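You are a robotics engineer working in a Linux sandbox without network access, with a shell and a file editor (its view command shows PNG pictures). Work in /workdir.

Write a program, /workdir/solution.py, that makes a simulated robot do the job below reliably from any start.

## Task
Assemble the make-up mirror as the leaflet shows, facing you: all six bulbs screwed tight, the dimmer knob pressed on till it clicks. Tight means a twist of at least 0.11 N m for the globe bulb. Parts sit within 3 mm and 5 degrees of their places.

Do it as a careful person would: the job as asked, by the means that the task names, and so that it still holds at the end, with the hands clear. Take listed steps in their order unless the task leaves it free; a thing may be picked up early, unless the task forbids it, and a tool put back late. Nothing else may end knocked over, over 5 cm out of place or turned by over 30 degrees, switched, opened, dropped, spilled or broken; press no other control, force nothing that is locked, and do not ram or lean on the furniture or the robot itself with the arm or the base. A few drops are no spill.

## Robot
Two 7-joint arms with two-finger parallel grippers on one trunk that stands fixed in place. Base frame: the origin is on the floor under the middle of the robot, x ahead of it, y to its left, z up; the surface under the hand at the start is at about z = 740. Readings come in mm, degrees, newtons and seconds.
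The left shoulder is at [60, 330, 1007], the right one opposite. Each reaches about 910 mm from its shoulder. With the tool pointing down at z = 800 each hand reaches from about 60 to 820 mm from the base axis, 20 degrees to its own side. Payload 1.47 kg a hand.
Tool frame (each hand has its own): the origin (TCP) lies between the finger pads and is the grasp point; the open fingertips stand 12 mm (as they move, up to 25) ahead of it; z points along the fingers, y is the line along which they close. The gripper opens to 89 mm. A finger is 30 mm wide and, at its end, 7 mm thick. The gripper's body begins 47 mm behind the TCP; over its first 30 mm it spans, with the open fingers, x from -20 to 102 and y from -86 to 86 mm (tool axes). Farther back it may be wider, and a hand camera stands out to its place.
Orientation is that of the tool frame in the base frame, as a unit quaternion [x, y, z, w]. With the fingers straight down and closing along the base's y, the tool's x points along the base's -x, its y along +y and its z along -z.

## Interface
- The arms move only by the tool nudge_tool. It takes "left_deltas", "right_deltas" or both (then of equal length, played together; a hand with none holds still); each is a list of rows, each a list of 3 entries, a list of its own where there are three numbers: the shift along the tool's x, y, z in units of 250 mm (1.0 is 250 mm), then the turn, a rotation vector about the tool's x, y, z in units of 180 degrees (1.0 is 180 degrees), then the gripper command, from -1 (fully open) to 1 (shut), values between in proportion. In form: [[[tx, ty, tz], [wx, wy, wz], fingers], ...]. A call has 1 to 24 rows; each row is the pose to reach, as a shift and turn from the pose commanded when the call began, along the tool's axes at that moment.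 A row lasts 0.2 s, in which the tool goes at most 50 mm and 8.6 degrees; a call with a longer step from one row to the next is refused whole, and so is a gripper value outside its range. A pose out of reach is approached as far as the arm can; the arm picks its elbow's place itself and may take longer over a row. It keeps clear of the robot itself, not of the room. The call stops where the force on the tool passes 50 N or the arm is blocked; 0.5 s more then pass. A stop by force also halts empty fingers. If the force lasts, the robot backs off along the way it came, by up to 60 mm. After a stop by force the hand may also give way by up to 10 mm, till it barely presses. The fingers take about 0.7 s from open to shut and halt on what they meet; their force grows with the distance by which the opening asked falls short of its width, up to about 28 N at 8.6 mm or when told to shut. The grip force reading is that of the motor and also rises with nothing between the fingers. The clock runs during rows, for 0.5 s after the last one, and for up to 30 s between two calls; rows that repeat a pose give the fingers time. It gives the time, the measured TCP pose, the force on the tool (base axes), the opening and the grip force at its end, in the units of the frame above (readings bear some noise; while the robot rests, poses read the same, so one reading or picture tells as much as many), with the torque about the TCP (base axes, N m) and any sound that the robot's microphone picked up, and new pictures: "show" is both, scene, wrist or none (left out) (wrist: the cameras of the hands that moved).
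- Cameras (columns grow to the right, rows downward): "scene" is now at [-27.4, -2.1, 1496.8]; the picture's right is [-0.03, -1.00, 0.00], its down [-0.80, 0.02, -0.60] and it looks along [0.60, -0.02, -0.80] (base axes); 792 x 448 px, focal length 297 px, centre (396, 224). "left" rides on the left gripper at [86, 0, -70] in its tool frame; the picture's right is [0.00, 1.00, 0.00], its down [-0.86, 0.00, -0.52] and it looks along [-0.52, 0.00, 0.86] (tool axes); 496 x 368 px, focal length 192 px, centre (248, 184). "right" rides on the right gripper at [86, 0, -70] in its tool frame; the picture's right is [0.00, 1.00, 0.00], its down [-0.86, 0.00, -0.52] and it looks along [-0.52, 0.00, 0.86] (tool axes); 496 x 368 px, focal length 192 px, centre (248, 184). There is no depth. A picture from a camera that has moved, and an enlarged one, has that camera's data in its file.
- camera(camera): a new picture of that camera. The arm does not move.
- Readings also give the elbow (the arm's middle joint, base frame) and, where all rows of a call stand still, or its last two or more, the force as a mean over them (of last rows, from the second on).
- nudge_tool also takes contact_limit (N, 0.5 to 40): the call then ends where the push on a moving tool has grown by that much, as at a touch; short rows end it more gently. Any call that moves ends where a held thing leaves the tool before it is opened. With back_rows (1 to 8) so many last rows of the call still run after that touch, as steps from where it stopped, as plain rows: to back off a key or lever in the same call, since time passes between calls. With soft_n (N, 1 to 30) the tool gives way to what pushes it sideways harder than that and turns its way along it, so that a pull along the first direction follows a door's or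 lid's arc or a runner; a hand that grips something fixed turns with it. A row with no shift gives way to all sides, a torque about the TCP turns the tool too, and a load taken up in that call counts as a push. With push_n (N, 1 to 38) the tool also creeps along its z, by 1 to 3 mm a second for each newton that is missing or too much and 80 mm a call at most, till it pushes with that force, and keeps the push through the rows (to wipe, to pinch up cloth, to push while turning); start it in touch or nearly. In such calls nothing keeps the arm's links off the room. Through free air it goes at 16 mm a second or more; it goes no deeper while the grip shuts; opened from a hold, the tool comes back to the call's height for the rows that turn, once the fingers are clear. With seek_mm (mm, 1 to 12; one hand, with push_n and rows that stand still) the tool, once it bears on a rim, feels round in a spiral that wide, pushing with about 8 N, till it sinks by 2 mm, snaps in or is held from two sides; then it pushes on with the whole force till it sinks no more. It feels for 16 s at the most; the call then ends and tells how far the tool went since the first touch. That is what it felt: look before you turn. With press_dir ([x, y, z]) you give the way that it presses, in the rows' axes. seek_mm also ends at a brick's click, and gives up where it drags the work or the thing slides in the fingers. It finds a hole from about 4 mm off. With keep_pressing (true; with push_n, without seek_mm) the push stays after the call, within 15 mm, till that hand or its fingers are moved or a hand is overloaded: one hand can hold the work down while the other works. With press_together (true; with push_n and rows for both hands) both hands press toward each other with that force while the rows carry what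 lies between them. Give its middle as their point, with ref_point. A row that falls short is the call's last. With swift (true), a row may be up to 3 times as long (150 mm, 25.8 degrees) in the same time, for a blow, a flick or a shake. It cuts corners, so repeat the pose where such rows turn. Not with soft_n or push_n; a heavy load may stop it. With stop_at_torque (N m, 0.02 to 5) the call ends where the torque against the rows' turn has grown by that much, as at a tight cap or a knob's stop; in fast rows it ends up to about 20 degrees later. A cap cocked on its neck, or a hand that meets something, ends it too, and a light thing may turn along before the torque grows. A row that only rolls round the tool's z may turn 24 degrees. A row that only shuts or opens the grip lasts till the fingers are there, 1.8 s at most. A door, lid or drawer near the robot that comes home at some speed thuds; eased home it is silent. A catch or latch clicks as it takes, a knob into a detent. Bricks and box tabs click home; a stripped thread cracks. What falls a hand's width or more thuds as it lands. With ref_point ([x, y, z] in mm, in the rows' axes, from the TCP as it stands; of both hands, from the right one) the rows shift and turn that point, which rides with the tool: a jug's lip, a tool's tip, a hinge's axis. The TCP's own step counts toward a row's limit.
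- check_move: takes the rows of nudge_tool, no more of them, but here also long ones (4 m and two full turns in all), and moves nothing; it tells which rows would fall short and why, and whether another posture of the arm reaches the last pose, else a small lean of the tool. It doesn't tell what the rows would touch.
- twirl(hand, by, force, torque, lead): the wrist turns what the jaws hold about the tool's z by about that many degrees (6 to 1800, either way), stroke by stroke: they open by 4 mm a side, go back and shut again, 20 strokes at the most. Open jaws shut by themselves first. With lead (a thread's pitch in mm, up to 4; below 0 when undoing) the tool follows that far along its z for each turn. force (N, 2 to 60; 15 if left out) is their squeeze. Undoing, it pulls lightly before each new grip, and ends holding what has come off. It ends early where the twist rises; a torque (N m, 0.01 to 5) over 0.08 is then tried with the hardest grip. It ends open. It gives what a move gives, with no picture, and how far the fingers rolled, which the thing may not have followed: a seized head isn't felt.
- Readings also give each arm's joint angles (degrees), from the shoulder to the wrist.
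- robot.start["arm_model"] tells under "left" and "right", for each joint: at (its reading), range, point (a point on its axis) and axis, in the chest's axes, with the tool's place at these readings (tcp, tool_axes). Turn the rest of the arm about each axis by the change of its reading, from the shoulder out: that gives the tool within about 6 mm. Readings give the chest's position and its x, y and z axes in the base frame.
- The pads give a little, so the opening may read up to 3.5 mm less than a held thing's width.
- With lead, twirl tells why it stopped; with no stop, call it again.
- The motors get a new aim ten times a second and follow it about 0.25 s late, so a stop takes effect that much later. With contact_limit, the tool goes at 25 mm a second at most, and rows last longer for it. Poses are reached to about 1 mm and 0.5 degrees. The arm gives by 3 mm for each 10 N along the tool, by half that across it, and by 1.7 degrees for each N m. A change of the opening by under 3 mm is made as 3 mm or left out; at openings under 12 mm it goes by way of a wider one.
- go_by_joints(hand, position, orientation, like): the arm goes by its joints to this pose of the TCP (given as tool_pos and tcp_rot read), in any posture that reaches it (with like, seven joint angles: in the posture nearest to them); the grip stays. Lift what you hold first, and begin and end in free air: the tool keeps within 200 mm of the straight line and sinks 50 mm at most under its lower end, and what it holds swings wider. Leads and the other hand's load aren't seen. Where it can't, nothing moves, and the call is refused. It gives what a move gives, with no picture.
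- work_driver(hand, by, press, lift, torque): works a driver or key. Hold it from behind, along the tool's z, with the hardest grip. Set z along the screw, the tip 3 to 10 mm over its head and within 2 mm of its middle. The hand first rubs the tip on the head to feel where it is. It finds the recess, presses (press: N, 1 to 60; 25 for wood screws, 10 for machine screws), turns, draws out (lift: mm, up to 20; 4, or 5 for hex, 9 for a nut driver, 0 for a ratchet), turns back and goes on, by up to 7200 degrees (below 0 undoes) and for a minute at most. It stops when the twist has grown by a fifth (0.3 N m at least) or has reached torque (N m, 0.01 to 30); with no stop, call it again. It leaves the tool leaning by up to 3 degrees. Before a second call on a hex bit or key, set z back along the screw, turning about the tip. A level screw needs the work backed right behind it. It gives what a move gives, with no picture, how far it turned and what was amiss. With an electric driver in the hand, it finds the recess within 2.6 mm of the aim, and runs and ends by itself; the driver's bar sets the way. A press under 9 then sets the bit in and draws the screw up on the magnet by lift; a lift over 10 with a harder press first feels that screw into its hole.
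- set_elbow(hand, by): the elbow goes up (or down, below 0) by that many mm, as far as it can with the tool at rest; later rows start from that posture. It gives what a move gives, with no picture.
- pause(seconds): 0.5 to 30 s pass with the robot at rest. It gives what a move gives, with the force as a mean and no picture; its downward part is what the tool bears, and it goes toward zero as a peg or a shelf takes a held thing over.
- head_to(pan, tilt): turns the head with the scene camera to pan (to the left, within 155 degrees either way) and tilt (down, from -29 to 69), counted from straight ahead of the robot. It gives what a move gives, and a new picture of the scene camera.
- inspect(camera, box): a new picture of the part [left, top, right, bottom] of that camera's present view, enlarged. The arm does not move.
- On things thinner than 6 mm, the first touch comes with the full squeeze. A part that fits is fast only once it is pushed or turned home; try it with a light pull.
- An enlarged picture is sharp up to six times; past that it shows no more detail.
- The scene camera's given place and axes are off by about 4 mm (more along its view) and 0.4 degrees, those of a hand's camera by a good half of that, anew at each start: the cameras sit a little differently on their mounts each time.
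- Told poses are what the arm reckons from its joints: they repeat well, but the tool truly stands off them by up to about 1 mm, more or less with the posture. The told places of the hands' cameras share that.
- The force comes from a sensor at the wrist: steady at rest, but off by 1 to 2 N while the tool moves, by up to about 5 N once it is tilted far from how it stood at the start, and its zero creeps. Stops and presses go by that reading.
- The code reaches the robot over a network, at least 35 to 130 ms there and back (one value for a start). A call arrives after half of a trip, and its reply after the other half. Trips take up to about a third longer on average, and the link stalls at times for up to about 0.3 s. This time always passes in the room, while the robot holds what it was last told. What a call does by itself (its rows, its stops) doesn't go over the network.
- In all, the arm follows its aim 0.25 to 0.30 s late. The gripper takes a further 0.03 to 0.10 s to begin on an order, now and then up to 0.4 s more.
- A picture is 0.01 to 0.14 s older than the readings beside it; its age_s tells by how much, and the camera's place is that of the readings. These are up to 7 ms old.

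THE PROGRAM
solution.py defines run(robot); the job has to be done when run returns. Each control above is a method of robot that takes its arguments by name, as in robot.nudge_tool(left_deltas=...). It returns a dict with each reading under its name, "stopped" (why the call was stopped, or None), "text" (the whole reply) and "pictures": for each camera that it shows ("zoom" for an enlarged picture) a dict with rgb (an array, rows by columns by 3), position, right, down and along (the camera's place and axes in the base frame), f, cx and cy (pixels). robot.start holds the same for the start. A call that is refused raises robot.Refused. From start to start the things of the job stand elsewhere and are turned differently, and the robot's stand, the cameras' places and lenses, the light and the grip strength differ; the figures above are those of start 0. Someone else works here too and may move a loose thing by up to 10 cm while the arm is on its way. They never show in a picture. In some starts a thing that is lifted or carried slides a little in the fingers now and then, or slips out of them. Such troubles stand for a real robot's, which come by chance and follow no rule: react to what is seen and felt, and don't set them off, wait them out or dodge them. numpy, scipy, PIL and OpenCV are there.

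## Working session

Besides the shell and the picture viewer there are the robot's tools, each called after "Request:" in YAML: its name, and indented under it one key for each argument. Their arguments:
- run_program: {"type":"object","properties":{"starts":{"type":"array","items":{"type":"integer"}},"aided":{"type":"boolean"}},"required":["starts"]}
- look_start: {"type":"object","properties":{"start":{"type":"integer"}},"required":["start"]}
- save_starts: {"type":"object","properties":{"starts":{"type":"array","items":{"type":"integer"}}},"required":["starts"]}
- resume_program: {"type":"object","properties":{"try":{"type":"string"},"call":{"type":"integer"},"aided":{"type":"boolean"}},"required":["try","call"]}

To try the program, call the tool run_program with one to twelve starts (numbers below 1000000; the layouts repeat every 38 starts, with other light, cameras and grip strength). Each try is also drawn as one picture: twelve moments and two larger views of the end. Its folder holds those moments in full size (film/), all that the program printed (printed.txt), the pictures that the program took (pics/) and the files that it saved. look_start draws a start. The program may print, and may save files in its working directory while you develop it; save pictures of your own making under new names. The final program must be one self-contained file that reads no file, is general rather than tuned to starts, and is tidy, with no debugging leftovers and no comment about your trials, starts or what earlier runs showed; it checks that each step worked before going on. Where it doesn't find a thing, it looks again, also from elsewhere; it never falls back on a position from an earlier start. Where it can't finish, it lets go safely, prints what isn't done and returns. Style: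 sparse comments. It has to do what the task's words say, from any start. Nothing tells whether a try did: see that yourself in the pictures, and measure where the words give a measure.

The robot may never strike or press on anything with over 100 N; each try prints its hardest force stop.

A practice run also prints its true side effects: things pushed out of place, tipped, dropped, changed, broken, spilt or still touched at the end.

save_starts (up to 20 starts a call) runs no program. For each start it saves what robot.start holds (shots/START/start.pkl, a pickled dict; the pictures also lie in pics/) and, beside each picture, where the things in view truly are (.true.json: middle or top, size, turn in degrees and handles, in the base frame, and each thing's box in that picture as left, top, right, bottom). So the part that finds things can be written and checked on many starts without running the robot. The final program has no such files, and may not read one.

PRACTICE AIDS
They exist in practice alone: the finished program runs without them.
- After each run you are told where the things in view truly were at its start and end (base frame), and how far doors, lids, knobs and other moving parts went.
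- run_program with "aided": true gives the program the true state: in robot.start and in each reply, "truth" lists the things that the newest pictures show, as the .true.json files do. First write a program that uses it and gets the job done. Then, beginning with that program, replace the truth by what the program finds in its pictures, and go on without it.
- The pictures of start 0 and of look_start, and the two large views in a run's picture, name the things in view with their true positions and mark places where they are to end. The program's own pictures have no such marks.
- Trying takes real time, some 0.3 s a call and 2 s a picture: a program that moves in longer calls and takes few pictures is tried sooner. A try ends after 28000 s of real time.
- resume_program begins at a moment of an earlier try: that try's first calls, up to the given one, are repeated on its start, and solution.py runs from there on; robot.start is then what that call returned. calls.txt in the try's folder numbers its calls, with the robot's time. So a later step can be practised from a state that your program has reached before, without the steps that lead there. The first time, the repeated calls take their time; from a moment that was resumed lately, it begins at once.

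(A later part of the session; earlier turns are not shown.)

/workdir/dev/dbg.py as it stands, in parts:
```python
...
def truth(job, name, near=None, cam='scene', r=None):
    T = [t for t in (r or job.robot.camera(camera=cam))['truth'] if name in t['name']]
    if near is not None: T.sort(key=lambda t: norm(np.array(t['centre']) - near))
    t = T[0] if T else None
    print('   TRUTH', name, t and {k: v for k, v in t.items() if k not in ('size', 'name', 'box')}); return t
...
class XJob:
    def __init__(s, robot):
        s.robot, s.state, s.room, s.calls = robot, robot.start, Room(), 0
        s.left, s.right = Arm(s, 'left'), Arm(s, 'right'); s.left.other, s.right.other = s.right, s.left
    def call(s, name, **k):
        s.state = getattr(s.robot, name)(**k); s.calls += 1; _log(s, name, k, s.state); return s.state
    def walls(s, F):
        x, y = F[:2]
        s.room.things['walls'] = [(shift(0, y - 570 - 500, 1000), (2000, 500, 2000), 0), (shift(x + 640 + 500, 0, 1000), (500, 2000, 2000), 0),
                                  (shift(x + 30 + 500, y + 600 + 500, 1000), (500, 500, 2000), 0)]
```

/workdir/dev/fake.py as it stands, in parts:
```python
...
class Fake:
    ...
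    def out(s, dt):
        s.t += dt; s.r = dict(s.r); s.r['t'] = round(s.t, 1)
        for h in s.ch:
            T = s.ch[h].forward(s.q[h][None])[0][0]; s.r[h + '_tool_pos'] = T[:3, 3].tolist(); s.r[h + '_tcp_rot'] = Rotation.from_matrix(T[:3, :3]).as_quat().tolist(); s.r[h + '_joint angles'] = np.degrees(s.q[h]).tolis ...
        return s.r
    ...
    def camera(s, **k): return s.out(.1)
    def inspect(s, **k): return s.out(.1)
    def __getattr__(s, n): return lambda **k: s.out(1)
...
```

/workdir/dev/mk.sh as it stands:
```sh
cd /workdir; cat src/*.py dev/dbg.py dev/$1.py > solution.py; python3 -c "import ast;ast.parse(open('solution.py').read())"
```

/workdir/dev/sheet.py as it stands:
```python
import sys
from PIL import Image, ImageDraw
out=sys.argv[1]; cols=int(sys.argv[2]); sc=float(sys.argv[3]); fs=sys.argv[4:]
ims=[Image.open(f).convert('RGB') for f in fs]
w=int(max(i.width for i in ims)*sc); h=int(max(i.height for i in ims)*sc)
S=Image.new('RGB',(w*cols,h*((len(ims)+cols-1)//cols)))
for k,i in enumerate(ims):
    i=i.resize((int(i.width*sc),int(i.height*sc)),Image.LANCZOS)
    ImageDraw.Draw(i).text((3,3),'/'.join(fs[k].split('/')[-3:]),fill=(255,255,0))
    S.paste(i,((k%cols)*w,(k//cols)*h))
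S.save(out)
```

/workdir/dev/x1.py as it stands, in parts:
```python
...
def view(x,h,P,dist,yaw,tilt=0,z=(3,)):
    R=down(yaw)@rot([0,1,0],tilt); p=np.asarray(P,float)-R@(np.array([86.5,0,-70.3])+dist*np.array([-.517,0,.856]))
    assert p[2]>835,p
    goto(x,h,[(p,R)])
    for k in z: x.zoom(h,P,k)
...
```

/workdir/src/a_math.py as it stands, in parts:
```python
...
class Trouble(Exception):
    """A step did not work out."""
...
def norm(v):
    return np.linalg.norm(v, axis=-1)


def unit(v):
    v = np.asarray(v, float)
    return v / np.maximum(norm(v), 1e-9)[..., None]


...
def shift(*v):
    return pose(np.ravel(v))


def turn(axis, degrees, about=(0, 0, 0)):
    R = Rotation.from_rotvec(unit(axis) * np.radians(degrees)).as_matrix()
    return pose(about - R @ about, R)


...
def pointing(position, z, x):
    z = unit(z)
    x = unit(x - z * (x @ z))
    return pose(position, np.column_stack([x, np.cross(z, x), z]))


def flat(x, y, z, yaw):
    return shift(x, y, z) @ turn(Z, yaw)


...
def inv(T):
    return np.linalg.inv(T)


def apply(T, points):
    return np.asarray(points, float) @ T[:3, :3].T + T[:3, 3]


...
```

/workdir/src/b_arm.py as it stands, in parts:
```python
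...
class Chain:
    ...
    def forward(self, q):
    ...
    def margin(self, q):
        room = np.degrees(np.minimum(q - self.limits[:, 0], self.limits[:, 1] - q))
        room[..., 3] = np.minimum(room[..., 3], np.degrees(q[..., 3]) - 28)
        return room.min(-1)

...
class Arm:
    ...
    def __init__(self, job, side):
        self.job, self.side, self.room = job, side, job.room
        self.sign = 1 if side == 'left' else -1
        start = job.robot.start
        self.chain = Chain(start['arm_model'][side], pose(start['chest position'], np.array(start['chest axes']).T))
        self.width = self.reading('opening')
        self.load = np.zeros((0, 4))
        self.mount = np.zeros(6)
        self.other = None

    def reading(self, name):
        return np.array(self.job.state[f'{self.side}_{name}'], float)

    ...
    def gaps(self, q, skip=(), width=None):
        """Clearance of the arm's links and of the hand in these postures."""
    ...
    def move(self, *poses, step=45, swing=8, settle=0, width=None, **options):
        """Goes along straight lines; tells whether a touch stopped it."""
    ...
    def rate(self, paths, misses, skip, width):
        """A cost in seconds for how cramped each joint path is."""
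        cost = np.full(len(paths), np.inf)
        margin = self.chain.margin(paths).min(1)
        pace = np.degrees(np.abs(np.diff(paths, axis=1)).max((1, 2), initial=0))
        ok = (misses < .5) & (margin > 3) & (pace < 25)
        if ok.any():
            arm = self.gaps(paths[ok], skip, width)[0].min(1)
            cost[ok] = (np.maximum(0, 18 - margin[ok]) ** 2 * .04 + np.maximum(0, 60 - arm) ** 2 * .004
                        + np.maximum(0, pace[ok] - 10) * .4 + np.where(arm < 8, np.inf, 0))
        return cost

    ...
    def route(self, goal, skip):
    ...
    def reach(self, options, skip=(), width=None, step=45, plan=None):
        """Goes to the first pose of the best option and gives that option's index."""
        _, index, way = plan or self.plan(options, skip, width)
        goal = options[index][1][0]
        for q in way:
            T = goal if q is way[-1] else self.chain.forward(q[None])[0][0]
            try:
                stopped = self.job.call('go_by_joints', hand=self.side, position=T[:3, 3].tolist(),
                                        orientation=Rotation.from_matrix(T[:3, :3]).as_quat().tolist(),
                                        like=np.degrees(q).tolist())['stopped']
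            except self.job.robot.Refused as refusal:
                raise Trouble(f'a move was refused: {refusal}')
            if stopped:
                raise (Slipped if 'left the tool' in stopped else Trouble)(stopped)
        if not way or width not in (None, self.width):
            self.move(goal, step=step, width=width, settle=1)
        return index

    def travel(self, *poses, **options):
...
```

Request:
run_program:
  starts: [0,17]
  aided: true

```text
start 0: the program crashed; ended at 23 s after 24 calls; force stops 0; side effects: bm frame is still touched; picture: runs/008_start0/film.png
truly, at the start (base frame, mm): mirror foot middle [672.0, 16.0, 767.0], turned -113.0 degrees; mirror frame middle [435.0, 36.0, 789.0], turned -2.0 degrees; ring dish middle [582.0, 330.0, 761.0], turned -88.0 degrees; dimmer knob middle [565.0, -215.0, 757.0], turned -179.0 degrees; globe bulb middle [352.0, 247.0, 756.0], turned 23.0 degrees; globe bulb middle [514.0, 334.0, 764.0], turned -65.0 degrees; globe bulb middle [576.0, 245.0, 766.0], turned 118.0 degrees; globe bulb middle [625.0, -181.0, 764.0], turned 157.0 degrees; globe bulb middle [554.0, -101.0, 756.0], turned 68.0 degrees; globe bulb middle [386.0, -377.0, 756.0], turned 124.0 degrees; grey bulb board middle [554.0, 299.0, 750.0], turned -88.0 degrees; black bulb board middle [555.0, -235.0, 750.0], turned -90.0 degrees; frame rest middle [434.0, 32.0, 756.0], turned -92.0 degrees; bulb mirror leaflet middle [815.0, 420.0, 873.0], turned -92.0 degrees
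truly, at the end (base frame, mm): mirror foot middle [672.0, 16.0, 767.0], turned -113.0 degrees; mirror frame middle [435.0, 1.0, 932.0], turned -2.0 degrees; ring dish middle [582.0, 330.0, 761.0], turned -88.0 degrees; dimmer knob middle [565.0, -215.0, 757.0], turned -179.0 degrees; globe bulb middle [352.0, 247.0, 756.0], turned 23.0 degrees; globe bulb middle [514.0, 334.0, 764.0], turned -65.0 degrees; globe bulb middle [576.0, 245.0, 766.0], turned 118.0 degrees; globe bulb middle [625.0, -181.0, 764.0], turned 157.0 degrees; globe bulb middle [554.0, -101.0, 756.0], turned 68.0 degrees; globe bulb middle [386.0, -377.0, 756.0], turned 124.0 degrees; frame rest middle [435.0, 32.0, 756.0], turned -92.0 degrees; black bulb board middle [555.0, -235.0, 750.0], turned -90.0 degrees; grey bulb board middle [554.0, 299.0, 750.0], turned -88.0 degrees
1] 
#10 t=18.0 nudge1 L  p=[437.8 104.1 909.5] F=[-0.5 -0.1 0.4] T=[-0.10 -0.02 0.02] op=19.9 gf=28.0 q=[49 -1 -40 140 69 60 -41] 
   TRUTH mirror frame {'centre': [435.0, -1.0, 845.0], 'yaw': -2.0, 'tilt': 35, 'foot_top_z': [745.0, 945.0]}
#11 t=20.0 nudge5 L  p=[437.9 104.0 959.2] F=[-0.2 -0.7 -4.5] T=[0.46 -0.01 0.03] op=19.9 gf=27.5 q=[52 -10 -41 139 60 57 -30] 
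#12 t=21.1 pause L {'seconds': 0.5} p=[438.0 103.9 959.3] F=[-0.2 -0.6 -4.4] T=[0.46 0.00 0.02] op=19.9 gf=27.7 q=[52 -10 -41 139 60 57 -30] 
   TRUTH mirror frame {'centre': [436.0, 1.0, 892.0], 'yaw': -2.0, 'tilt': 36, 'foot_top_z': [789.0, 995.0]}
#13 t=22.5 nudge2 L  p=[437.3 104.1 999.4] F=[-0.2 -0.7 -4.4] T=[0.45 -0.01 0.01] op=19.9 gf=27.3 q=[50 -15 -39 137 54 58 -22] 
Traceback (most recent call last):
  File "solution.py", line 396, in reach
    stopped = self.job.call('go_by_joints', hand=self.side, position=T[:3, 3].tolist(),
              ~~~~~~~~~~~~~^^^^^^^^^^^^^^^^^^^^^^^^^^^^^^^^^^^^^^^^^^^^^^^^^^^^^^^^^^^^
  File "solution.py", line 441, in call
    s.state = getattr(s.robot, name)(**k); s.calls += 1; _log(s, name, k, s.state); return s.state
              ~~~~~~~~~~~~~~~~~~~~~~^^^^^
Refused: it found no way there; nothing moved

During handling of the above exception, another exception occurred:

Traceback (most recent call last):
  File "solution.py", line 476, in run
    L.travel(U @ G, step=30); L.force(); truth(j, 'mirror frame'); szoom(j, U[:3, 3], 2)
    ~~~~~~~~^^^^^^^^^^^^^^^^
  File "solution.py", line 408, in travel
    self.reach([(0, poses)], **options)
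    ~~~~~~~~~~^^^^^^^^^^^^^^^^^^^^^^^^^
  File "solution.py", line 400, in reach
    raise Trouble(f'a move was refused: {refusal}')
<run_path>.Trouble: a move was refused: it found no way there; nothing moved

start 17: the program ran to its end; ended at 66 s after 51 calls; force stops 0; side effects: bm frame is still touched; picture: runs/008_start17/film.png
truly, at the start (base frame, mm): mirror foot middle [572.0, -136.0, 767.0], turned -25.0 degrees; mirror frame middle [335.0, -65.0, 789.0], turned -2.0 degrees; ring dish middle [509.0, 246.0, 761.0], turned 115.0 degrees; dimmer knob middle [434.0, -394.0, 757.0], turned 7.0 degrees; globe bulb middle [434.0, 244.0, 764.0], turned -95.0 degrees; globe bulb middle [440.0, 175.0, 778.0], turned -90.0 degrees; globe bulb middle [624.0, 230.0, 759.0], turned -123.0 degrees; globe bulb middle [380.0, -362.0, 764.0], turned 60.0 degrees; globe bulb middle [406.0, -314.0, 764.0], turned 49.0 degrees; globe bulb middle [543.0, -326.0, 764.0], turned 19.0 degrees; grey bulb board middle [455.0, 205.0, 750.0], turned -90.0 degrees; frame rest middle [335.0, -69.0, 756.0], turned -92.0 degrees; black bulb board middle [453.0, -341.0, 750.0], turned -97.0 degrees; bulb mirror leaflet middle [795.0, 229.0, 873.0], turned -102.0 degrees
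truly, at the end (base frame, mm): mirror foot middle [572.0, -136.0, 767.0], turned -25.0 degrees; mirror frame middle [443.0, 18.0, 975.0], turned -90.0 degrees; ring dish middle [509.0, 246.0, 761.0], turned 115.0 degrees; dimmer knob middle [434.0, -394.0, 757.0], turned 7.0 degrees; globe bulb middle [434.0, 244.0, 764.0], turned -95.0 degrees; globe bulb middle [440.0, 175.0, 778.0], turned -90.0 degrees; globe bulb middle [624.0, 230.0, 759.0], turned -123.0 degrees; globe bulb middle [380.0, -362.0, 764.0], turned 60.0 degrees; globe bulb middle [406.0, -314.0, 764.0], turned 49.0 degrees; globe bulb middle [543.0, -326.0, 764.0], turned 19.0 degrees; frame rest middle [335.0, -69.0, 756.0], turned -92.0 degrees; grey bulb board middle [455.0, 205.0, 750.0], turned -90.0 degrees; black bulb board middle [453.0, -341.0, 750.0], turned -97.0 degrees
86 -46] 
#15 t=26.9 pause L {'seconds': 0.5} p=[450.9 19.4 1100.3] F=[-0.2 -0.2 -5.0] T=[0.03 -0.04 0.00] op=20.1 gf=23.1 q=[-14 8 58 90 -7 86 -46] 
   TRUTH mirror frame {'centre': [445.0, 19.0, 976.0], 'yaw': -90.0, 'tilt': 90, 'foot_top_z': [824.0, 1127.0]}
#16 t=28.9 go_by R  p=[348.4 -245.3 935.1] F=[-0.7 -0.5 0.0] T=[0.05 -0.09 -0.14] op=88.7 gf=0.0 q=[48 -10 -51 133 22 85 -156] dq=1 
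#17 t=30.6 go_by R  p=[450.2 -141.5 1055.2] F=[-0.8 0.0 0.3] T=[-0.03 0.02 -0.27] op=88.7 gf=0.1 q=[82 -28 -84 138 68 72 -131] dq=1 
#18 t=32.0 nudge2 R  p=[449.9 -142.1 1054.7] F=[-0.7 -0.4 0.3] T=[-0.04 0.03 -0.24] op=45.2 gf=0.0 q=[82 -28 -84 138 68 72 -131] 
right 0
#19 t=34.5 nudge8 R  p=[450.1 -42.3 1055.1] F=[-0.6 -0.3 0.5] T=[-0.08 0.02 -0.21] op=45.2 gf=0.0 q=[98 -25 -83 137 83 62 -136] 
#20 t=35.6 nudge1 R  p=[450.6 -42.4 1055.0] F=[2.3 -0.1 0.4] T=[-0.08 0.06 -0.28] op=20.1 gf=22.6 q=[97 -25 -83 137 83 62 -136] 
#21 t=36.7 pause R {'seconds': 0.5} p=[450.5 -42.3 1054.9] F=[2.2 0.2 0.4] T=[-0.09 0.06 -0.30] op=20.1 gf=22.7 q=[97 -25 -83 137 83 62 -136] 
#22 t=38.0 nudge1 L  p=[451.0 20.3 1100.2] F=[-0.2 -0.3 0.0] T=[0.04 -0.02 0.00] op=49.6 gf=0.0 q=[-15 8 58 90 -6 86 -47] 
#23 t=39.0 pause L {'seconds': 0.5} p=[451.0 20.3 1100.1] F=[0.0 -0.2 0.0] T=[0.04 0.01 -0.01] op=49.6 gf=0.1 q=[-15 8 58 90 -6 86 -47] 
#24 t=40.6 nudge4 L  p=[450.3 20.7 1169.9] F=[-0.2 -0.1 0.0] T=[0.02 -0.03 0.00] op=49.6 gf=0.1 q=[-11 14 61 73 -12 99 -43] 
   TRUTH mirror frame {'centre': [443.0, 18.0, 974.0], 'yaw': -90.0, 'tilt': 90, 'foot_top_z': [822.0, 1126.0]}
#25 t=46.4 pause L {'seconds': 5} p=[450.1 20.5 1169.8] F=[-0.2 0.0 0.0] T=[0.00 -0.02 0.00] op=49.6 gf=0.2 q=[-11 14 61 73 -12 99 -43] 
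#26 t=52.1 pause L {'seconds': 5} p=[450.1 20.5 1169.8] F=[-0.1 0.0 -0.2] T=[0.01 -0.01 0.00] op=49.6 gf=0.1 q=[-11 14 61 73 -12 99 -43] 
#27 t=57.7 pause L {'seconds': 5} p=[450.1 20.5 1169.8] F=[-0.3 0.1 0.0] T=[-0.01 -0.04 0.00] op=49.6 gf=0.1 q=[-11 14 61 73 -12 99 -43] 
#28 t=63.4 pause L {'seconds': 5} p=[450.1 20.5 1169.8] F=[-0.1 0.0 0.1] T=[0.01 0.00 0.00] op=49.6 gf=0.1 q=[-11 14 61 73 -12 99 -43] 
#29 t=64.8 nudge4 R  p=[450.1 -42.3 1055.3] F=[-0.8 -0.1 -4.2] T=[-0.38 0.03 -0.21] op=20.1 gf=23.6 q=[96 -23 -83 137 83 64 -136] 
   TRUTH mirror frame {'centre': [443.0, 17.0, 975.0], 'yaw': -90.0, 'tilt': 90, 'foot_top_z': [823.0, 1128.0]}
#30 t=66.2 pause R {'seconds': 0.5} p=[449.9 -42.7 1054.5] F=[-0.6 0.0 -4.5] T=[-0.36 0.01 -0.22] op=20.1 gf=23.1 q=[97 -24 -83 137 84 64 -136]
```

```bash
cd /workdir; ls -la --time-style=full-iso runs/*/printed.txt | tail -3; cat runs/008*/printed.txt
```

```text
-rw-r--r-- 1 agent agent 17580 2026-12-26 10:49:00.069156158 +0000 runs/007_start17/printed.txt
-rw-r--r-- 1 agent agent  3872 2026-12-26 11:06:14.249156158 +0000 runs/008_start0/printed.txt
-rw-r--r-- 1 agent agent  4743 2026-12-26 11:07:29.697326972 +0000 runs/008_start17/printed.txt
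   TRUTH mirror frame {'centre': [435.0, 36.0, 789.0], 'yaw': -2.0, 'tilt': 0, 'foot_top_z': [772.0, 806.0]}
#1 t=3.1 go_by L  p=[441.4 223.2 891.4] F=[-0.5 -0.6 0.3] T=[0.04 -0.03 0.06] op=88.8 gf=0.1 q=[45 5 -56 138 61 74 -51] dq=1 
#2 t=4.1 nudge2 L  p=[441.4 222.9 891.5] F=[0.1 -0.5 0.2] T=[0.01 0.03 -0.01] op=47.9 gf=0.1 q=[45 5 -56 138 61 74 -51] 
side 1
#3 t=5.4 nudge3 L  p=[441.2 206.6 810.5] F=[-0.5 -0.4 0.2] T=[0.01 -0.02 0.07] op=47.9 gf=0.1 q=[38 22 -46 137 74 76 -64] 
#4 t=7.6 nudge5 L {'contact_limit': 6} p=[439.9 181.6 792.4] F=[-0.4 -0.5 0.6] T=[0.05 -0.01 0.05] op=47.9 gf=0.1 q=[39 24 -43 137 79 74 -65] 
#5 t=8.8 nudge1 L  p=[439.7 182.5 793.9] F=[-0.7 0.8 0.5] T=[-0.38 -0.07 0.00] op=33.6 gf=27.4 q=[38 24 -43 137 79 75 -66] 
#6 t=12.6 nudge15 L  p=[438.7 133.5 931.2] F=[-0.3 1.0 -1.2] T=[0.11 0.01 -0.01] op=19.9 gf=28.1 q=[47 -6 -42 140 61 61 -37] 
#7 t=13.7 pause L {'seconds': 0.5} p=[438.8 133.6 930.9] F=[-0.4 0.9 -1.2] T=[0.06 -0.01 -0.01] op=19.9 gf=28.3 q=[47 -6 -42 140 61 61 -37] 
   TRUTH mirror frame {'centre': [435.0, 0.0, 846.0], 'yaw': -2.0, 'tilt': 35, 'foot_top_z': [745.0, 946.0]}
#8 t=15.3 nudge1 L  p=[438.8 133.7 930.5] F=[0.0 0.0 -2.0] T=[0.04 0.01 0.00] op=26.0 gf=0.8 q=[47 -6 -42 140 62 61 -38] 
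#9 t=17.0 nudge5 L  p=[437.9 104.2 909.1] F=[-0.4 1.8 -1.2] T=[-0.01 -0.01 0.01] op=26.3 gf=1.5 q=[49 -1 -40 140 69 59 -41] 
#10 t=18.0 nudge1 L  p=[437.8 104.1 909.5] F=[-0.5 -0.1 0.4] T=[-0.10 -0.02 0.02] op=19.9 gf=28.0 q=[49 -1 -40 140 69 60 -41] 
   TRUTH mirror frame {'centre': [435.0, -1.0, 845.0], 'yaw': -2.0, 'tilt': 35, 'foot_top_z': [745.0, 945.0]}
#11 t=20.0 nudge5 L  p=[437.9 104.0 959.2] F=[-0.2 -0.7 -4.5] T=[0.46 -0.01 0.03] op=19.9 gf=27.5 q=[52 -10 -41 139 60 57 -30] 
#12 t=21.1 pause L {'seconds': 0.5} p=[438.0 103.9 959.3] F=[-0.2 -0.6 -4.4] T=[0.46 0.00 0.02] op=19.9 gf=27.7 q=[52 -10 -41 139 60 57 -30] 
   TRUTH mirror frame {'centre': [436.0, 1.0, 892.0], 'yaw': -2.0, 'tilt': 36, 'foot_top_z': [789.0, 995.0]}
#13 t=22.5 nudge2 L  p=[437.3 104.1 999.4] F=[-0.2 -0.7 -4.4] T=[0.45 -0.01 0.01] op=19.9 gf=27.3 q=[50 -15 -39 137 54 58 -22] 
Traceback (most recent call last):
  File "solution.py", line 396, in reach
    stopped = self.job.call('go_by_joints', hand=self.side, position=T[:3, 3].tolist(),
              ~~~~~~~~~~~~~^^^^^^^^^^^^^^^^^^^^^^^^^^^^^^^^^^^^^^^^^^^^^^^^^^^^^^^^^^^^
  File "solution.py", line 441, in call
    s.state = getattr(s.robot, name)(**k); s.calls += 1; _log(s, name, k, s.state); return s.state
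              ~~~~~~~~~~~~~~~~~~~~~~^^^^^
Refused: it found no way there; nothing moved

During handling of the above exception, another exception occurred:

Traceback (most recent call last):
  File "solution.py", line 476, in run
    L.travel(U @ G, step=30); L.force(); truth(j, 'mirror frame'); szoom(j, U[:3, 3], 2)
    ~~~~~~~~^^^^^^^^^^^^^^^^
  File "solution.py", line 408, in travel
    self.reach([(0, poses)], **options)
    ~~~~~~~~~~^^^^^^^^^^^^^^^^^^^^^^^^^
  File "solution.py", line 400, in reach
    raise Trouble(f'a move was refused: {refusal}')
<run_path>.Trouble: a move was refused: it found no way there; nothing moved
   TRUTH mirror frame {'centre': [335.0, -65.0, 789.0], 'yaw': -2.0, 'tilt': 0, 'foot_top_z': [772.0, 806.0]}
#1 t=3.0 go_by L  p=[341.1 122.6 891.5] F=[-0.1 0.1 0.1] T=[-0.01 -0.01 0.00] op=88.7 gf=0.1 q=[-29 -20 36 158 77 70 -48] dq=1 
#2 t=4.6 nudge2 L  p=[342.1 121.3 891.4] F=[-0.2 -0.2 0.1] T=[0.01 -0.02 0.02] op=47.6 gf=0.1 q=[-29 -20 36 158 77 70 -49] 
side 1
#3 t=5.8 nudge3 L  p=[340.1 105.2 810.3] F=[0.0 -0.2 0.0] T=[0.02 -0.01 0.00] op=47.6 gf=0.0 q=[-28 2 41 157 85 52 -63] 
#4 t=8.0 nudge5 L {'contact_limit': 6} p=[340.8 81.2 793.4] F=[0.0 -0.4 -0.1] T=[0.02 0.00 -0.01] op=47.6 gf=0.1 q=[-24 10 43 154 90 46 -67] 
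#5 t=9.3 nudge1 L  p=[340.6 81.8 793.2] F=[-0.4 0.4 -0.2] T=[-0.38 -0.10 0.03] op=32.8 gf=22.3 q=[-25 10 42 154 90 47 -68] 
#6 t=13.0 nudge15 L  p=[338.7 32.6 931.5] F=[0.0 1.6 -2.2] T=[0.07 -0.01 -0.02] op=20.1 gf=23.0 q=[-19 -26 43 154 87 65 -35] 
#7 t=14.1 pause L {'seconds': 0.5} p=[338.7 32.7 931.3] F=[-0.2 1.4 -2.1] T=[0.05 -0.01 -0.01] op=20.1 gf=23.2 q=[-19 -26 43 154 87 65 -35] 
   TRUTH mirror frame {'centre': [334.0, -102.0, 846.0], 'yaw': -2.0, 'tilt': 35, 'foot_top_z': [746.0, 946.0]}
#8 t=15.4 nudge1 L  p=[338.5 32.4 931.3] F=[-0.1 0.1 -2.7] T=[0.00 -0.01 0.00] op=26.4 gf=0.9 q=[-19 -26 43 154 87 65 -35] 
#9 t=17.0 nudge5 L  p=[337.9 3.8 910.0] F=[-0.1 2.3 -1.3] T=[-0.01 -0.01 -0.04] op=26.4 gf=1.6 q=[-18 -19 49 152 92 57 -38] 
#10 t=18.0 nudge1 L  p=[338.0 3.8 910.4] F=[-0.4 1.8 0.0] T=[-0.22 -0.02 -0.01] op=20.1 gf=22.7 q=[-18 -19 49 152 92 58 -38] 
   TRUTH mirror frame {'centre': [334.0, -102.0, 845.0], 'yaw': -2.0, 'tilt': 35, 'foot_top_z': [745.0, 945.0]}
#11 t=19.9 nudge5 L  p=[337.1 3.2 960.2] F=[0.3 -0.4 -5.1] T=[0.37 0.01 -0.05] op=20.1 gf=23.0 q=[-17 -29 45 150 87 65 -28] 
#12 t=20.9 pause L {'seconds': 0.5} p=[336.9 3.2 960.5] F=[-0.2 -0.3 -5.0] T=[0.42 -0.04 0.01] op=20.1 gf=23.2 q=[-17 -28 44 150 87 65 -28] 
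   TRUTH mirror frame {'centre': [334.0, -101.0, 892.0], 'yaw': -2.0, 'tilt': 37, 'foot_top_z': [788.0, 996.0]}
#13 t=22.2 nudge2 L  p=[337.1 4.0 1000.4] F=[-0.2 -0.3 -5.4] T=[0.37 -0.03 0.03] op=20.1 gf=22.4 q=[-16 -33 40 148 84 70 -22] 
#14 t=25.9 nudge14 L  p=[451.1 19.6 1100.1] F=[0.2 -0.2 -5.0] T=[0.08 0.00 -0.01] op=20.1 gf=22.1 q=[-14 8 58 90 -7 86 -46] 
#15 t=26.9 pause L {'seconds': 0.5} p=[450.9 19.4 1100.3] F=[-0.2 -0.2 -5.0] T=[0.03 -0.04 0.00] op=20.1 gf=23.1 q=[-14 8 58 90 -7 86 -46] 
   TRUTH mirror frame {'centre': [445.0, 19.0, 976.0], 'yaw': -90.0, 'tilt': 90, 'foot_top_z': [824.0, 1127.0]}
#16 t=28.9 go_by R  p=[348.4 -245.3 935.1] F=[-0.7 -0.5 0.0] T=[0.05 -0.09 -0.14] op=88.7 gf=0.0 q=[48 -10 -51 133 22 85 -156] dq=1 
#17 t=30.6 go_by R  p=[450.2 -141.5 1055.2] F=[-0.8 0.0 0.3] T=[-0.03 0.02 -0.27] op=88.7 gf=0.1 q=[82 -28 -84 138 68 72 -131] dq=1 
#18 t=32.0 nudge2 R  p=[449.9 -142.1 1054.7] F=[-0.7 -0.4 0.3] T=[-0.04 0.03 -0.24] op=45.2 gf=0.0 q=[82 -28 -84 138 68 72 -131] 
right 0
#19 t=34.5 nudge8 R  p=[450.1 -42.3 1055.1] F=[-0.6 -0.3 0.5] T=[-0.08 0.02 -0.21] op=45.2 gf=0.0 q=[98 -25 -83 137 83 62 -136] 
#20 t=35.6 nudge1 R  p=[450.6 -42.4 1055.0] F=[2.3 -0.1 0.4] T=[-0.08 0.06 -0.28] op=20.1 gf=22.6 q=[97 -25 -83 137 83 62 -136] 
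#21 t=36.7 pause R {'seconds': 0.5} p=[450.5 -42.3 1054.9] F=[2.2 0.2 0.4] T=[-0.09 0.06 -0.30] op=20.1 gf=22.7 q=[97 -25 -83 137 83 62 -136] 
#22 t=38.0 nudge1 L  p=[451.0 20.3 1100.2] F=[-0.2 -0.3 0.0] T=[0.04 -0.02 0.00] op=49.6 gf=0.0 q=[-15 8 58 90 -6 86 -47] 
#23 t=39.0 pause L {'seconds': 0.5} p=[451.0 20.3 1100.1] F=[0.0 -0.2 0.0] T=[0.04 0.01 -0.01] op=49.6 gf=0.1 q=[-15 8 58 90 -6 86 -47] 
#24 t=40.6 nudge4 L  p=[450.3 20.7 1169.9] F=[-0.2 -0.1 0.0] T=[0.02 -0.03 0.00] op=49.6 gf=0.1 q=[-11 14 61 73 -12 99 -43] 
   TRUTH mirror frame {'centre': [443.0, 18.0, 974.0], 'yaw': -90.0, 'tilt': 90, 'foot_top_z': [822.0, 1126.0]}
#25 t=46.4 pause L {'seconds': 5} p=[450.1 20.5 1169.8] F=[-0.2 0.0 0.0] T=[0.00 -0.02 0.00] op=49.6 gf=0.2 q=[-11 14 61 73 -12 99 -43] 
#26 t=52.1 pause L {'seconds': 5} p=[450.1 20.5 1169.8] F=[-0.1 0.0 -0.2] T=[0.01 -0.01 0.00] op=49.6 gf=0.1 q=[-11 14 61 73 -12 99 -43] 
#27 t=57.7 pause L {'seconds': 5} p=[450.1 20.5 1169.8] F=[-0.3 0.1 0.0] T=[-0.01 -0.04 0.00] op=49.6 gf=0.1 q=[-11 14 61 73 -12 99 -43] 
#28 t=63.4 pause L {'seconds': 5} p=[450.1 20.5 1169.8] F=[-0.1 0.0 0.1] T=[0.01 0.00 0.00] op=49.6 gf=0.1 q=[-11 14 61 73 -12 99 -43] 
#29 t=64.8 nudge4 R  p=[450.1 -42.3 1055.3] F=[-0.8 -0.1 -4.2] T=[-0.38 0.03 -0.21] op=20.1 gf=23.6 q=[96 -23 -83 137 83 64 -136] 
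   TRUTH mirror frame {'centre': [443.0, 17.0, 975.0], 'yaw': -90.0, 'tilt': 90, 'foot_top_z': [823.0, 1128.0]}
#30 t=66.2 pause R {'seconds': 0.5} p=[449.9 -42.7 1054.5] F=[-0.6 0.0 -4.5] T=[-0.36 0.01 -0.22] op=20.1 gf=23.1 q=[97 -24 -83 137 84 64 -136] 
```

```bash
cd /workdir; ls runs/008_start17/pics/*.png | tr '\n' ' '; python3 dev/sheet.py v/a.png 4 0.5 $(ls runs/008_start17/pics/*zoom.png)
```

```text
runs/008_start17/pics/000_left.png runs/008_start17/pics/000_right.png runs/008_start17/pics/000_scene.png runs/008_start17/pics/005_zoom.png runs/008_start17/pics/007_zoom.png runs/008_start17/pics/009_zoom.png runs/008_start17/pics/013_zoom.png runs/008_start17/pics/014_zoom.png runs/008_start17/pics/015_scene.png runs/008_start17/pics/019_zoom.png runs/008_start17/pics/020_scene.png runs/008_start17/pics/023_scene.png runs/008_start17/pics/024_zoom.png runs/008_start17/pics/029_scene.png runs/008_start17/pics/030_zoom.png runs/008_start17/pics/034_zoom.png runs/008_start17/pics/037_zoom.png runs/008_start17/pics/044_scene.png runs/008_start17/pics/045_zoom.png runs/008_start17/pics/048_zoom.png runs/008_start17/pics/051_zoom.png runs/008_start17/pics/054_zoom.png runs/008_start17/pics/058_zoom.png runs/008_start17/pics/059_scene.png 
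```

View /workdir/v/a.png

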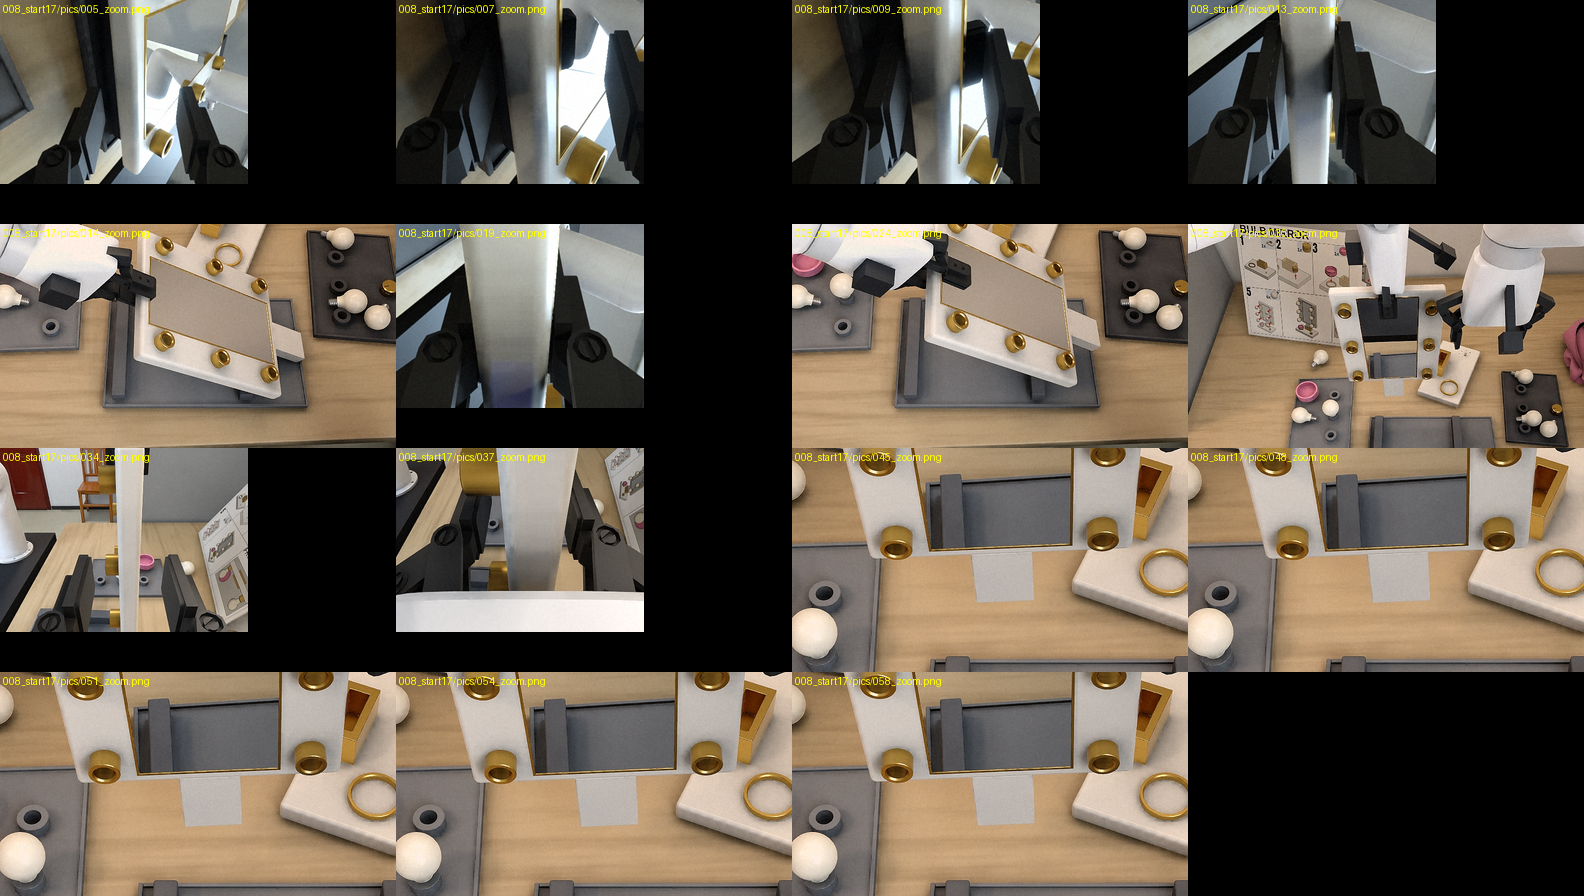

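```bash
cd /workdir
python3 - <<'E'
import cv2,numpy as np
from PIL import Image
L=[np.array(Image.open(f'runs/008_start17/pics/{k}_zoom.png').convert('L')).astype('f4') for k in('045','048','051','054','058')]
for b in [(150,150,270,230),(560,130,680,210),(20,250,120,320)]:
    x0,y0,x1,y1=b;w=cv2.createHanningWindow((x1-x0,y1-y0),cv2.CV_32F)
    print([np.round(cv2.phaseCorrelate(L[0][y0:y1,x0:x1].copy(),l[y0:y1,x0:x1].copy(),w)[0],2).tolist() for l in L[1:]])
E
```

```text
[[0.02, 0.17], [0.17, 0.3], [0.26, 0.29], [1.32, -2.21]]
[[0.17, 0.04], [0.39, -0.01], [0.52, 0.0], [1.9, -2.35]]
[[-0.03, 0.0], [0.05, 0.03], [0.02, 0.01], [-0.02, -0.1]]
```

```bash
cd /workdir && cat > src/c_picture.py <<'E'


# ---------------------------------------------------------------- pictures

def camera_pose(shot):
    return pose(shot['position'], np.array([shot['right'], shot['down'], shot['along']]).T)


class Camera:
    """A camera with the corrections found for its mount and its colours."""

    def __init__(self, job, name, carrier):
        self.job, self.name, self.carrier = job, name, carrier
        self.lens = shot = job.state['pictures'][name]
        self.offset = inv(carrier()) @ camera_pose(shot)
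        self.mount, self.white = np.zeros(6), np.ones(3)

    @property
    def pose(self):
        return self.carrier() @ self.offset

    def look(self, point, radius):
        """A picture enlarged to show this many mm round the point."""
        size = np.array(self.lens['rgb'].shape[1::-1])
        v = apply(inv(self.pose), point)
        depth = max(v[2], 30)
        half = size / 2 * np.clip(self.lens['f'] * radius * norm(v) / depth ** 2 / (size[1] / 2), 1 / 6, 1)
        middle = np.clip([self.lens['cx'], self.lens['cy']] + self.lens['f'] * v[:2] / depth, half, size - half)
        box = [int(round(b)) for b in np.r_[middle - half, middle + half]]
        return Picture(self.job.call('inspect', camera=self.name, box=box)['pictures']['zoom'], self)
E
python3 - <<'E'
import re
s=open('/workdir/src/b_arm.py').read()
s=s.replace("""        self.mount = np.zeros(6)
""","""        self.camera = Camera(job, side, lambda: self.pose)
""")
s=s.replace("""            arm = self.gaps(paths[ok], skip, width)[0].min(1)
            cost[ok] = (np.maximum(0, 18 - margin[ok]) ** 2 * .04 + np.maximum(0, 60 - arm) ** 2 * .004
                        + np.maximum(0, pace[ok] - 10) * .4 + np.where(arm < 8, np.inf, 0))
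""","""            arm, hand = self.gaps(paths[ok], skip, width)
            arm = arm.min(1)
            cost[ok] = (np.maximum(0, 18 - margin[ok]) ** 2 * .04 + np.maximum(0, 60 - arm) ** 2 * .004
                        + np.maximum(0, pace[ok] - 10) * .4 + np.where((arm < 8) | (hand[:, 0] < 2), np.inf, 0))
""")
s=s.replace("""        goal = options[index][1][0]
        for q in way:
            T = goal if q is way[-1] else self.chain.forward(q[None])[0][0]
            try:
                stopped = self.job.call('go_by_joints', hand=self.side, position=T[:3, 3].tolist(),
                                        orientation=Rotation.from_matrix(T[:3, :3]).as_quat().tolist(),
                                        like=np.degrees(q).tolist())['stopped']
            except self.job.robot.Refused as refusal:
                raise Trouble(f'a move was refused: {refusal}')
            if stopped:
                raise (Slipped if 'left the tool' in stopped else Trouble)(stopped)
        if not way or width not in (None, self.width):
            self.move(goal, step=step, width=width, settle=1)
        return index
""","""        self.go(way)
        if not way or width not in (None, self.width):
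            self.move(options[index][1][0], step=step, width=width, settle=1)
        return index

    def go(self, way):
        for q in way:
            T = self.chain.forward(q[None])[0][0]
            try:
                stopped = self.job.call('go_by_joints', hand=self.side, position=T[:3, 3].tolist(),
                                        orientation=Rotation.from_matrix(T[:3, :3]).as_quat().tolist(),
                                        like=np.degrees(q).tolist())['stopped']
            except self.job.robot.Refused as refusal:
                raise Trouble(f'a move was refused: {refusal}')
            if stopped:
                raise (Slipped if 'left the tool' in stopped else Trouble)(stopped)

    def park(self):
        \"\"\"Draws the arm back beside the table, out of the scene camera's view.\"\"\"
        goal = np.radians([-10, -45, 0, 150, 0, 75, 0])
        if np.abs(self.joints - goal).max() > .3:
            way = self.route(goal, ())
            if way is None:
                raise Trouble(f'the {self.side} arm finds no way back')
            self.go(way)
""")
open('/workdir/src/b_arm.py','w').write(s)
s=open('/workdir/dev/dbg.py').read()
s=s.replace("s.left, s.right = Arm","s.scene = Camera(s, 'scene', lambda: np.eye(4)); s.left, s.right = Arm")
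open('/workdir/dev/dbg.py','w').write(s)
E
cat > dev/e9.py <<'E'
import json
class Picture:
    def __init__(s, shot, cam): s.shot = shot
def hover(point, yaw, tilt=0, back=90):
    return shift(point) @ turn(Z, yaw) @ pointing((0, 0, 0), -Z, X) @ turn(Y, tilt) @ shift(0, 0, -back)
def run(robot):
    j = XJob(robot); L, R = j.left, j.right
    j.walls((200, 40))
    L.park(); R.park(); print(L.pose[:3, 3], R.pose[:3, 3], L.reading('elbow'), R.reading('elbow'))
    r = j.call('head_to', pan=0, tilt=52); j.scene = Camera(j, 'scene', lambda: np.eye(4))
    T = r['truth']; json.dump(T, open('truth.json', 'w'))
    t = truth(j, 'mirror frame', r=r); c = np.array(t['centre']); j.walls(c)
    F = flat(*c[:2], 781, t['yaw']) @ shift(0, 31, 0)
    j.room.things['frame'] = [(F @ shift(0, -31, -10), (98, 151, 35), 0)]
    j.room.things['leaflet'] = [(shift(c[0] + 465, c[1] + 360, 870), (200, 300, 135), 0)]
    j.room.things['low'] = [(shift(c[0] + 200, c[1], 770), (300, 500, 25), 0)]
    for dx, dy in ((100, 330), (100, 0), (100, -330)): j.scene.look(c + [dx, dy, -30], 190)
    for A in (L, R):
        p = F[:3, 3] * [1, 1, 0] + unit((A.chain.points[0] - F[:3, 3]) * [1, 1, 0]) * 30 + [0, 0, 990]
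        opts = [(0, [hover(p, y + s * d, back=0) for d in (0, 100, 200)]) for y in range(0, 360, 60) for s in (1, -1)]
        try:
            P = opts[A.reach(opts)][1]
            for k, Q in enumerate(P):
                if k: A.move(Q, swing=8, settle=1)
                A.camera.look(F[:3, 3] + 25 * Z, 140)
            for u in T:
                q = np.array(u['centre']); left = q[1] > c[1]
                if 'foot' in u['name']:
                    if A is L: continue
                    A.reach([(abs(tl) / 10, [hover(q, y, tl, 150)]) for y in range(0, 360, 45) for tl in (0, 20, -20)]); A.camera.look(q, 100)
                elif left == (A is L) and u['name'] in ('ring dish', 'dimmer knob', 'globe bulb'):
                    A.reach([(abs(tl - 25 * ('bulb' in u['name'])) / 10, [hover(q, y, tl, 100)]) for y in range(0, 360, 45) for tl in (0, 25, -20)]); A.camera.look(q, 60)
                elif left == (A is L) and 'board' in u['name']:
                    A.reach([(abs(tl) / 10, [hover(q, y, tl, 170)]) for y in range(0, 360, 45) for tl in (0, 20, -20)]); A.camera.look(q, 115)
                else: continue
                print('PIC', j.calls, u['name'], u['centre'])
            A.park()
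        except Trouble as e: print('TROUBLE', e)
E
python3 - <<'E'
s=open('/workdir/dev/fake.py').read()
s=s.replace("    def inspect(s, **k): return s.out(.1)","    def inspect(s, **k): s.r['pictures'] = {**s.start['pictures'], 'zoom': s.start['pictures']['scene']}; return s.out(.1)")
open('/workdir/dev/fake.py','w').write(s)
E
sh dev/mk.sh e9; cd /tmp; OMP_NUM_THREADS=1 python3 /workdir/dev/fake.py 0 | cut -c1-220;  OMP_NUM_THREADS=1 python3 /workdir/dev/fake.py 1 2 3 4 5 6 7 8 9 10 11 12 13 14 15 16 17 18 19 | grep -E 'TROUB|cpu|Err'
```

```text
#1 t=4.2 go_by L  p=[312.8 374.6 990.5] F=[0.0 0.0 0.0] T=[0.00 0.00 0.00] op=88.8 gf=0.1 q=[-10 -45 0 150 0 75 0] dq=0 
#2 t=8.1 go_by R  p=[313.0 -374.6 990.5] F=[0.0 0.0 0.0] T=[0.00 0.00 0.00] op=88.8 gf=0.0 q=[-10 -45 0 150 0 75 0] dq=0 
[312.83 374.65 990.53] [ 312.97 -374.57  990.51] [  83.   433.1 1284.8] [  76.9 -344.9 1304.2]
#3 t=9.1 head_ R {'pan': 0, 'tilt': 52} p=[313.0 -374.6 990.5] F=[0.0 0.0 0.0] T=[0.00 0.00 0.00] op=88.8 gf=0.0 q=[-10 -45 0 150 0 75 0] 
   TRUTH mirror frame {'centre': [435.0, 36.0, 789.0], 'yaw': -2.0, 'tilt': 0, 'foot_top_z': [772.0, 806.0]}
#7 t=11.6 nudge8 L  p=[411.5 84.2 990.0] F=[0.0 0.0 0.0] T=[0.00 0.00 0.00] op=88.8 gf=0.1 q=[-16 -13 47 122 10 67 87] 
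#9 t=15.1 nudge14 L  p=[411.5 84.2 990.0] F=[0.0 0.0 0.0] T=[0.00 0.00 0.00] op=88.8 gf=0.1 q=[-4 -11 36 122 7 67 -11] 
#11 t=18.6 nudge14 L  p=[411.5 84.2 990.0] F=[0.0 0.0 0.0] T=[0.00 0.00 0.00] op=88.8 gf=0.1 q=[5 -10 28 122 5 66 -109] 
#13 t=20.3 go_by L  p=[582.0 330.0 861.0] F=[0.0 0.0 0.0] T=[0.00 0.00 0.00] op=88.8 gf=0.1 q=[-2 17 2 114 -1 49 -89] dq=0 
PIC 14 ring dish [582.0, 330.0, 761.0]
#15 t=22.6 nudge8 L  p=[381.9 276.9 846.6] F=[0.0 0.0 0.0] T=[0.00 0.00 0.00] op=88.8 gf=0.1 q=[-9 -2 8 141 20 62 -149] 
PIC 16 globe bulb [352.0, 247.0, 756.0]
#17 t=24.7 nudge7 L  p=[514.0 376.3 854.6] F=[0.0 0.0 0.0] T=[0.00 0.00 0.00] op=88.8 gf=0.1 q=[-16 11 0 123 29 56 -125] 
PIC 18 globe bulb [514.0, 334.0, 764.0]
#19 t=26.2 nudge4 L  p=[576.0 287.3 856.6] F=[0.0 0.0 0.0] T=[0.00 0.00 0.00] op=88.8 gf=0.1 q=[-9 19 5 114 30 53 -113] 
PIC 20 globe bulb [576.0, 245.0, 766.0]
#21 t=27.9 nudge5 L  p=[554.0 299.0 920.0] F=[0.0 0.0 0.0] T=[0.00 0.00 0.00] op=88.8 gf=0.1 q=[2 8 2 116 -0 57 -86] 
PIC 22 grey bulb board [554.0, 299.0, 750.0]
#23 t=30.7 go_by L  p=[312.8 374.6 990.5] F=[0.0 0.0 0.0] T=[0.00 0.00 0.00] op=88.8 gf=0.1 q=[-10 -45 0 150 0 75 0] dq=0 
#24 t=32.8 go_by R  p=[415.4 45.2 990.0] F=[0.0 0.0 0.0] T=[0.00 0.00 0.00] op=88.8 gf=0.0 q=[29 9 19 103 -3 69 49] dq=0 
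#26 t=36.3 nudge14 R  p=[415.4 45.2 990.0] F=[0.0 0.0 0.0] T=[0.00 0.00 0.00] op=88.8 gf=0.0 q=[23 9 25 103 -4 69 -50] 
#28 t=39.8 nudge14 R  p=[415.4 45.2 990.0] F=[0.0 0.0 0.0] T=[0.00 0.00 0.00] op=88.8 gf=0.0 q=[16 10 33 103 -6 69 -149] 
#30 t=41.7 nudge6 R  p=[620.7 16.0 908.0] F=[0.0 0.0 0.0] T=[0.00 0.00 0.00] op=88.8 gf=0.0 q=[19 30 19 93 -29 45 -127] 
PIC 31 mirror foot [672.0, 16.0, 767.0]
#32 t=43.2 go_by R  p=[565.0 -215.0 857.0] F=[0.0 0.0 0.0] T=[0.00 0.00 0.00] op=88.8 gf=0.0 q=[-4 17 18 115 -7 49 -117] dq=0 
PIC 33 dimmer knob [565.0, -215.0, 757.0]
#34 t=45.5 nudge8 R  p=[625.0 -223.3 854.6] F=[0.0 0.0 0.0] T=[0.00 0.00 0.00] op=88.8 gf=0.0 q=[-13 28 18 103 22 51 -101] 
PIC 35 globe bulb [625.0, -181.0, 764.0]
#36 t=47.0 nudge4 R  p=[554.0 -143.3 846.6] F=[0.0 0.0 0.0] T=[0.00 0.00 0.00] op=88.8 gf=0.0 q=[-8 19 22 119 27 41 -97] 
PIC 37 globe bulb [554.0, -101.0, 756.0]
#38 t=50.4 go_by R  p=[356.1 -347.1 846.6] F=[0.0 0.0 0.0] T=[0.00 0.00 0.00] op=88.8 gf=0.0 q=[-16 -5 40 150 139 -32 -76] dq=0 
PIC 39 globe bulb [386.0, -377.0, 756.0]
#40 t=53.7 nudge13 R  p=[555.0 -235.0 920.0] F=[0.0 0.0 0.0] T=[0.00 0.00 0.00] op=88.8 gf=0.0 q=[-5 43 31 68 158 -74 -20] 
PIC 41 black bulb board [555.0, -235.0, 750.0]
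#42 t=56.2 go_by R  p=[720.7 -183.3 1327.7] F=[0.0 0.0 0.0] T=[0.00 0.00 0.00] op=88.8 gf=0.0 q=[-7 8 32 87 88 -11 -47] dq=0 
#43 t=58.9 go_by R  p=[313.0 -374.6 990.5] F=[0.0 0.0 0.0] T=[0.00 0.00 0.00] op=88.8 gf=0.0 q=[-10 -45 0 150 0 75 0] dq=0 
cpu 5.008744478225708
cpu 5.091043472290039
cpu 4.532971143722534
cpu 5.459717512130737
cpu 5.865917444229126
cpu 5.125201463699341
cpu 5.099491119384766
cpu 4.885075807571411
TROUBLE the left arm finds no way there
cpu 5.7095184326171875
cpu 6.720035791397095
cpu 4.667854070663452
cpu 4.23570704460144
cpu 5.167165994644165
cpu 4.860036611557007
cpu 5.7899768352508545
cpu 5.076003551483154
TROUBLE the left arm finds no way there
cpu 6.096932411193848
TROUBLE the left arm finds no way there
cpu 5.362134695053101
TROUBLE the left arm finds no way there
cpu 5.616915941238403
cpu 5.14501690864563
```

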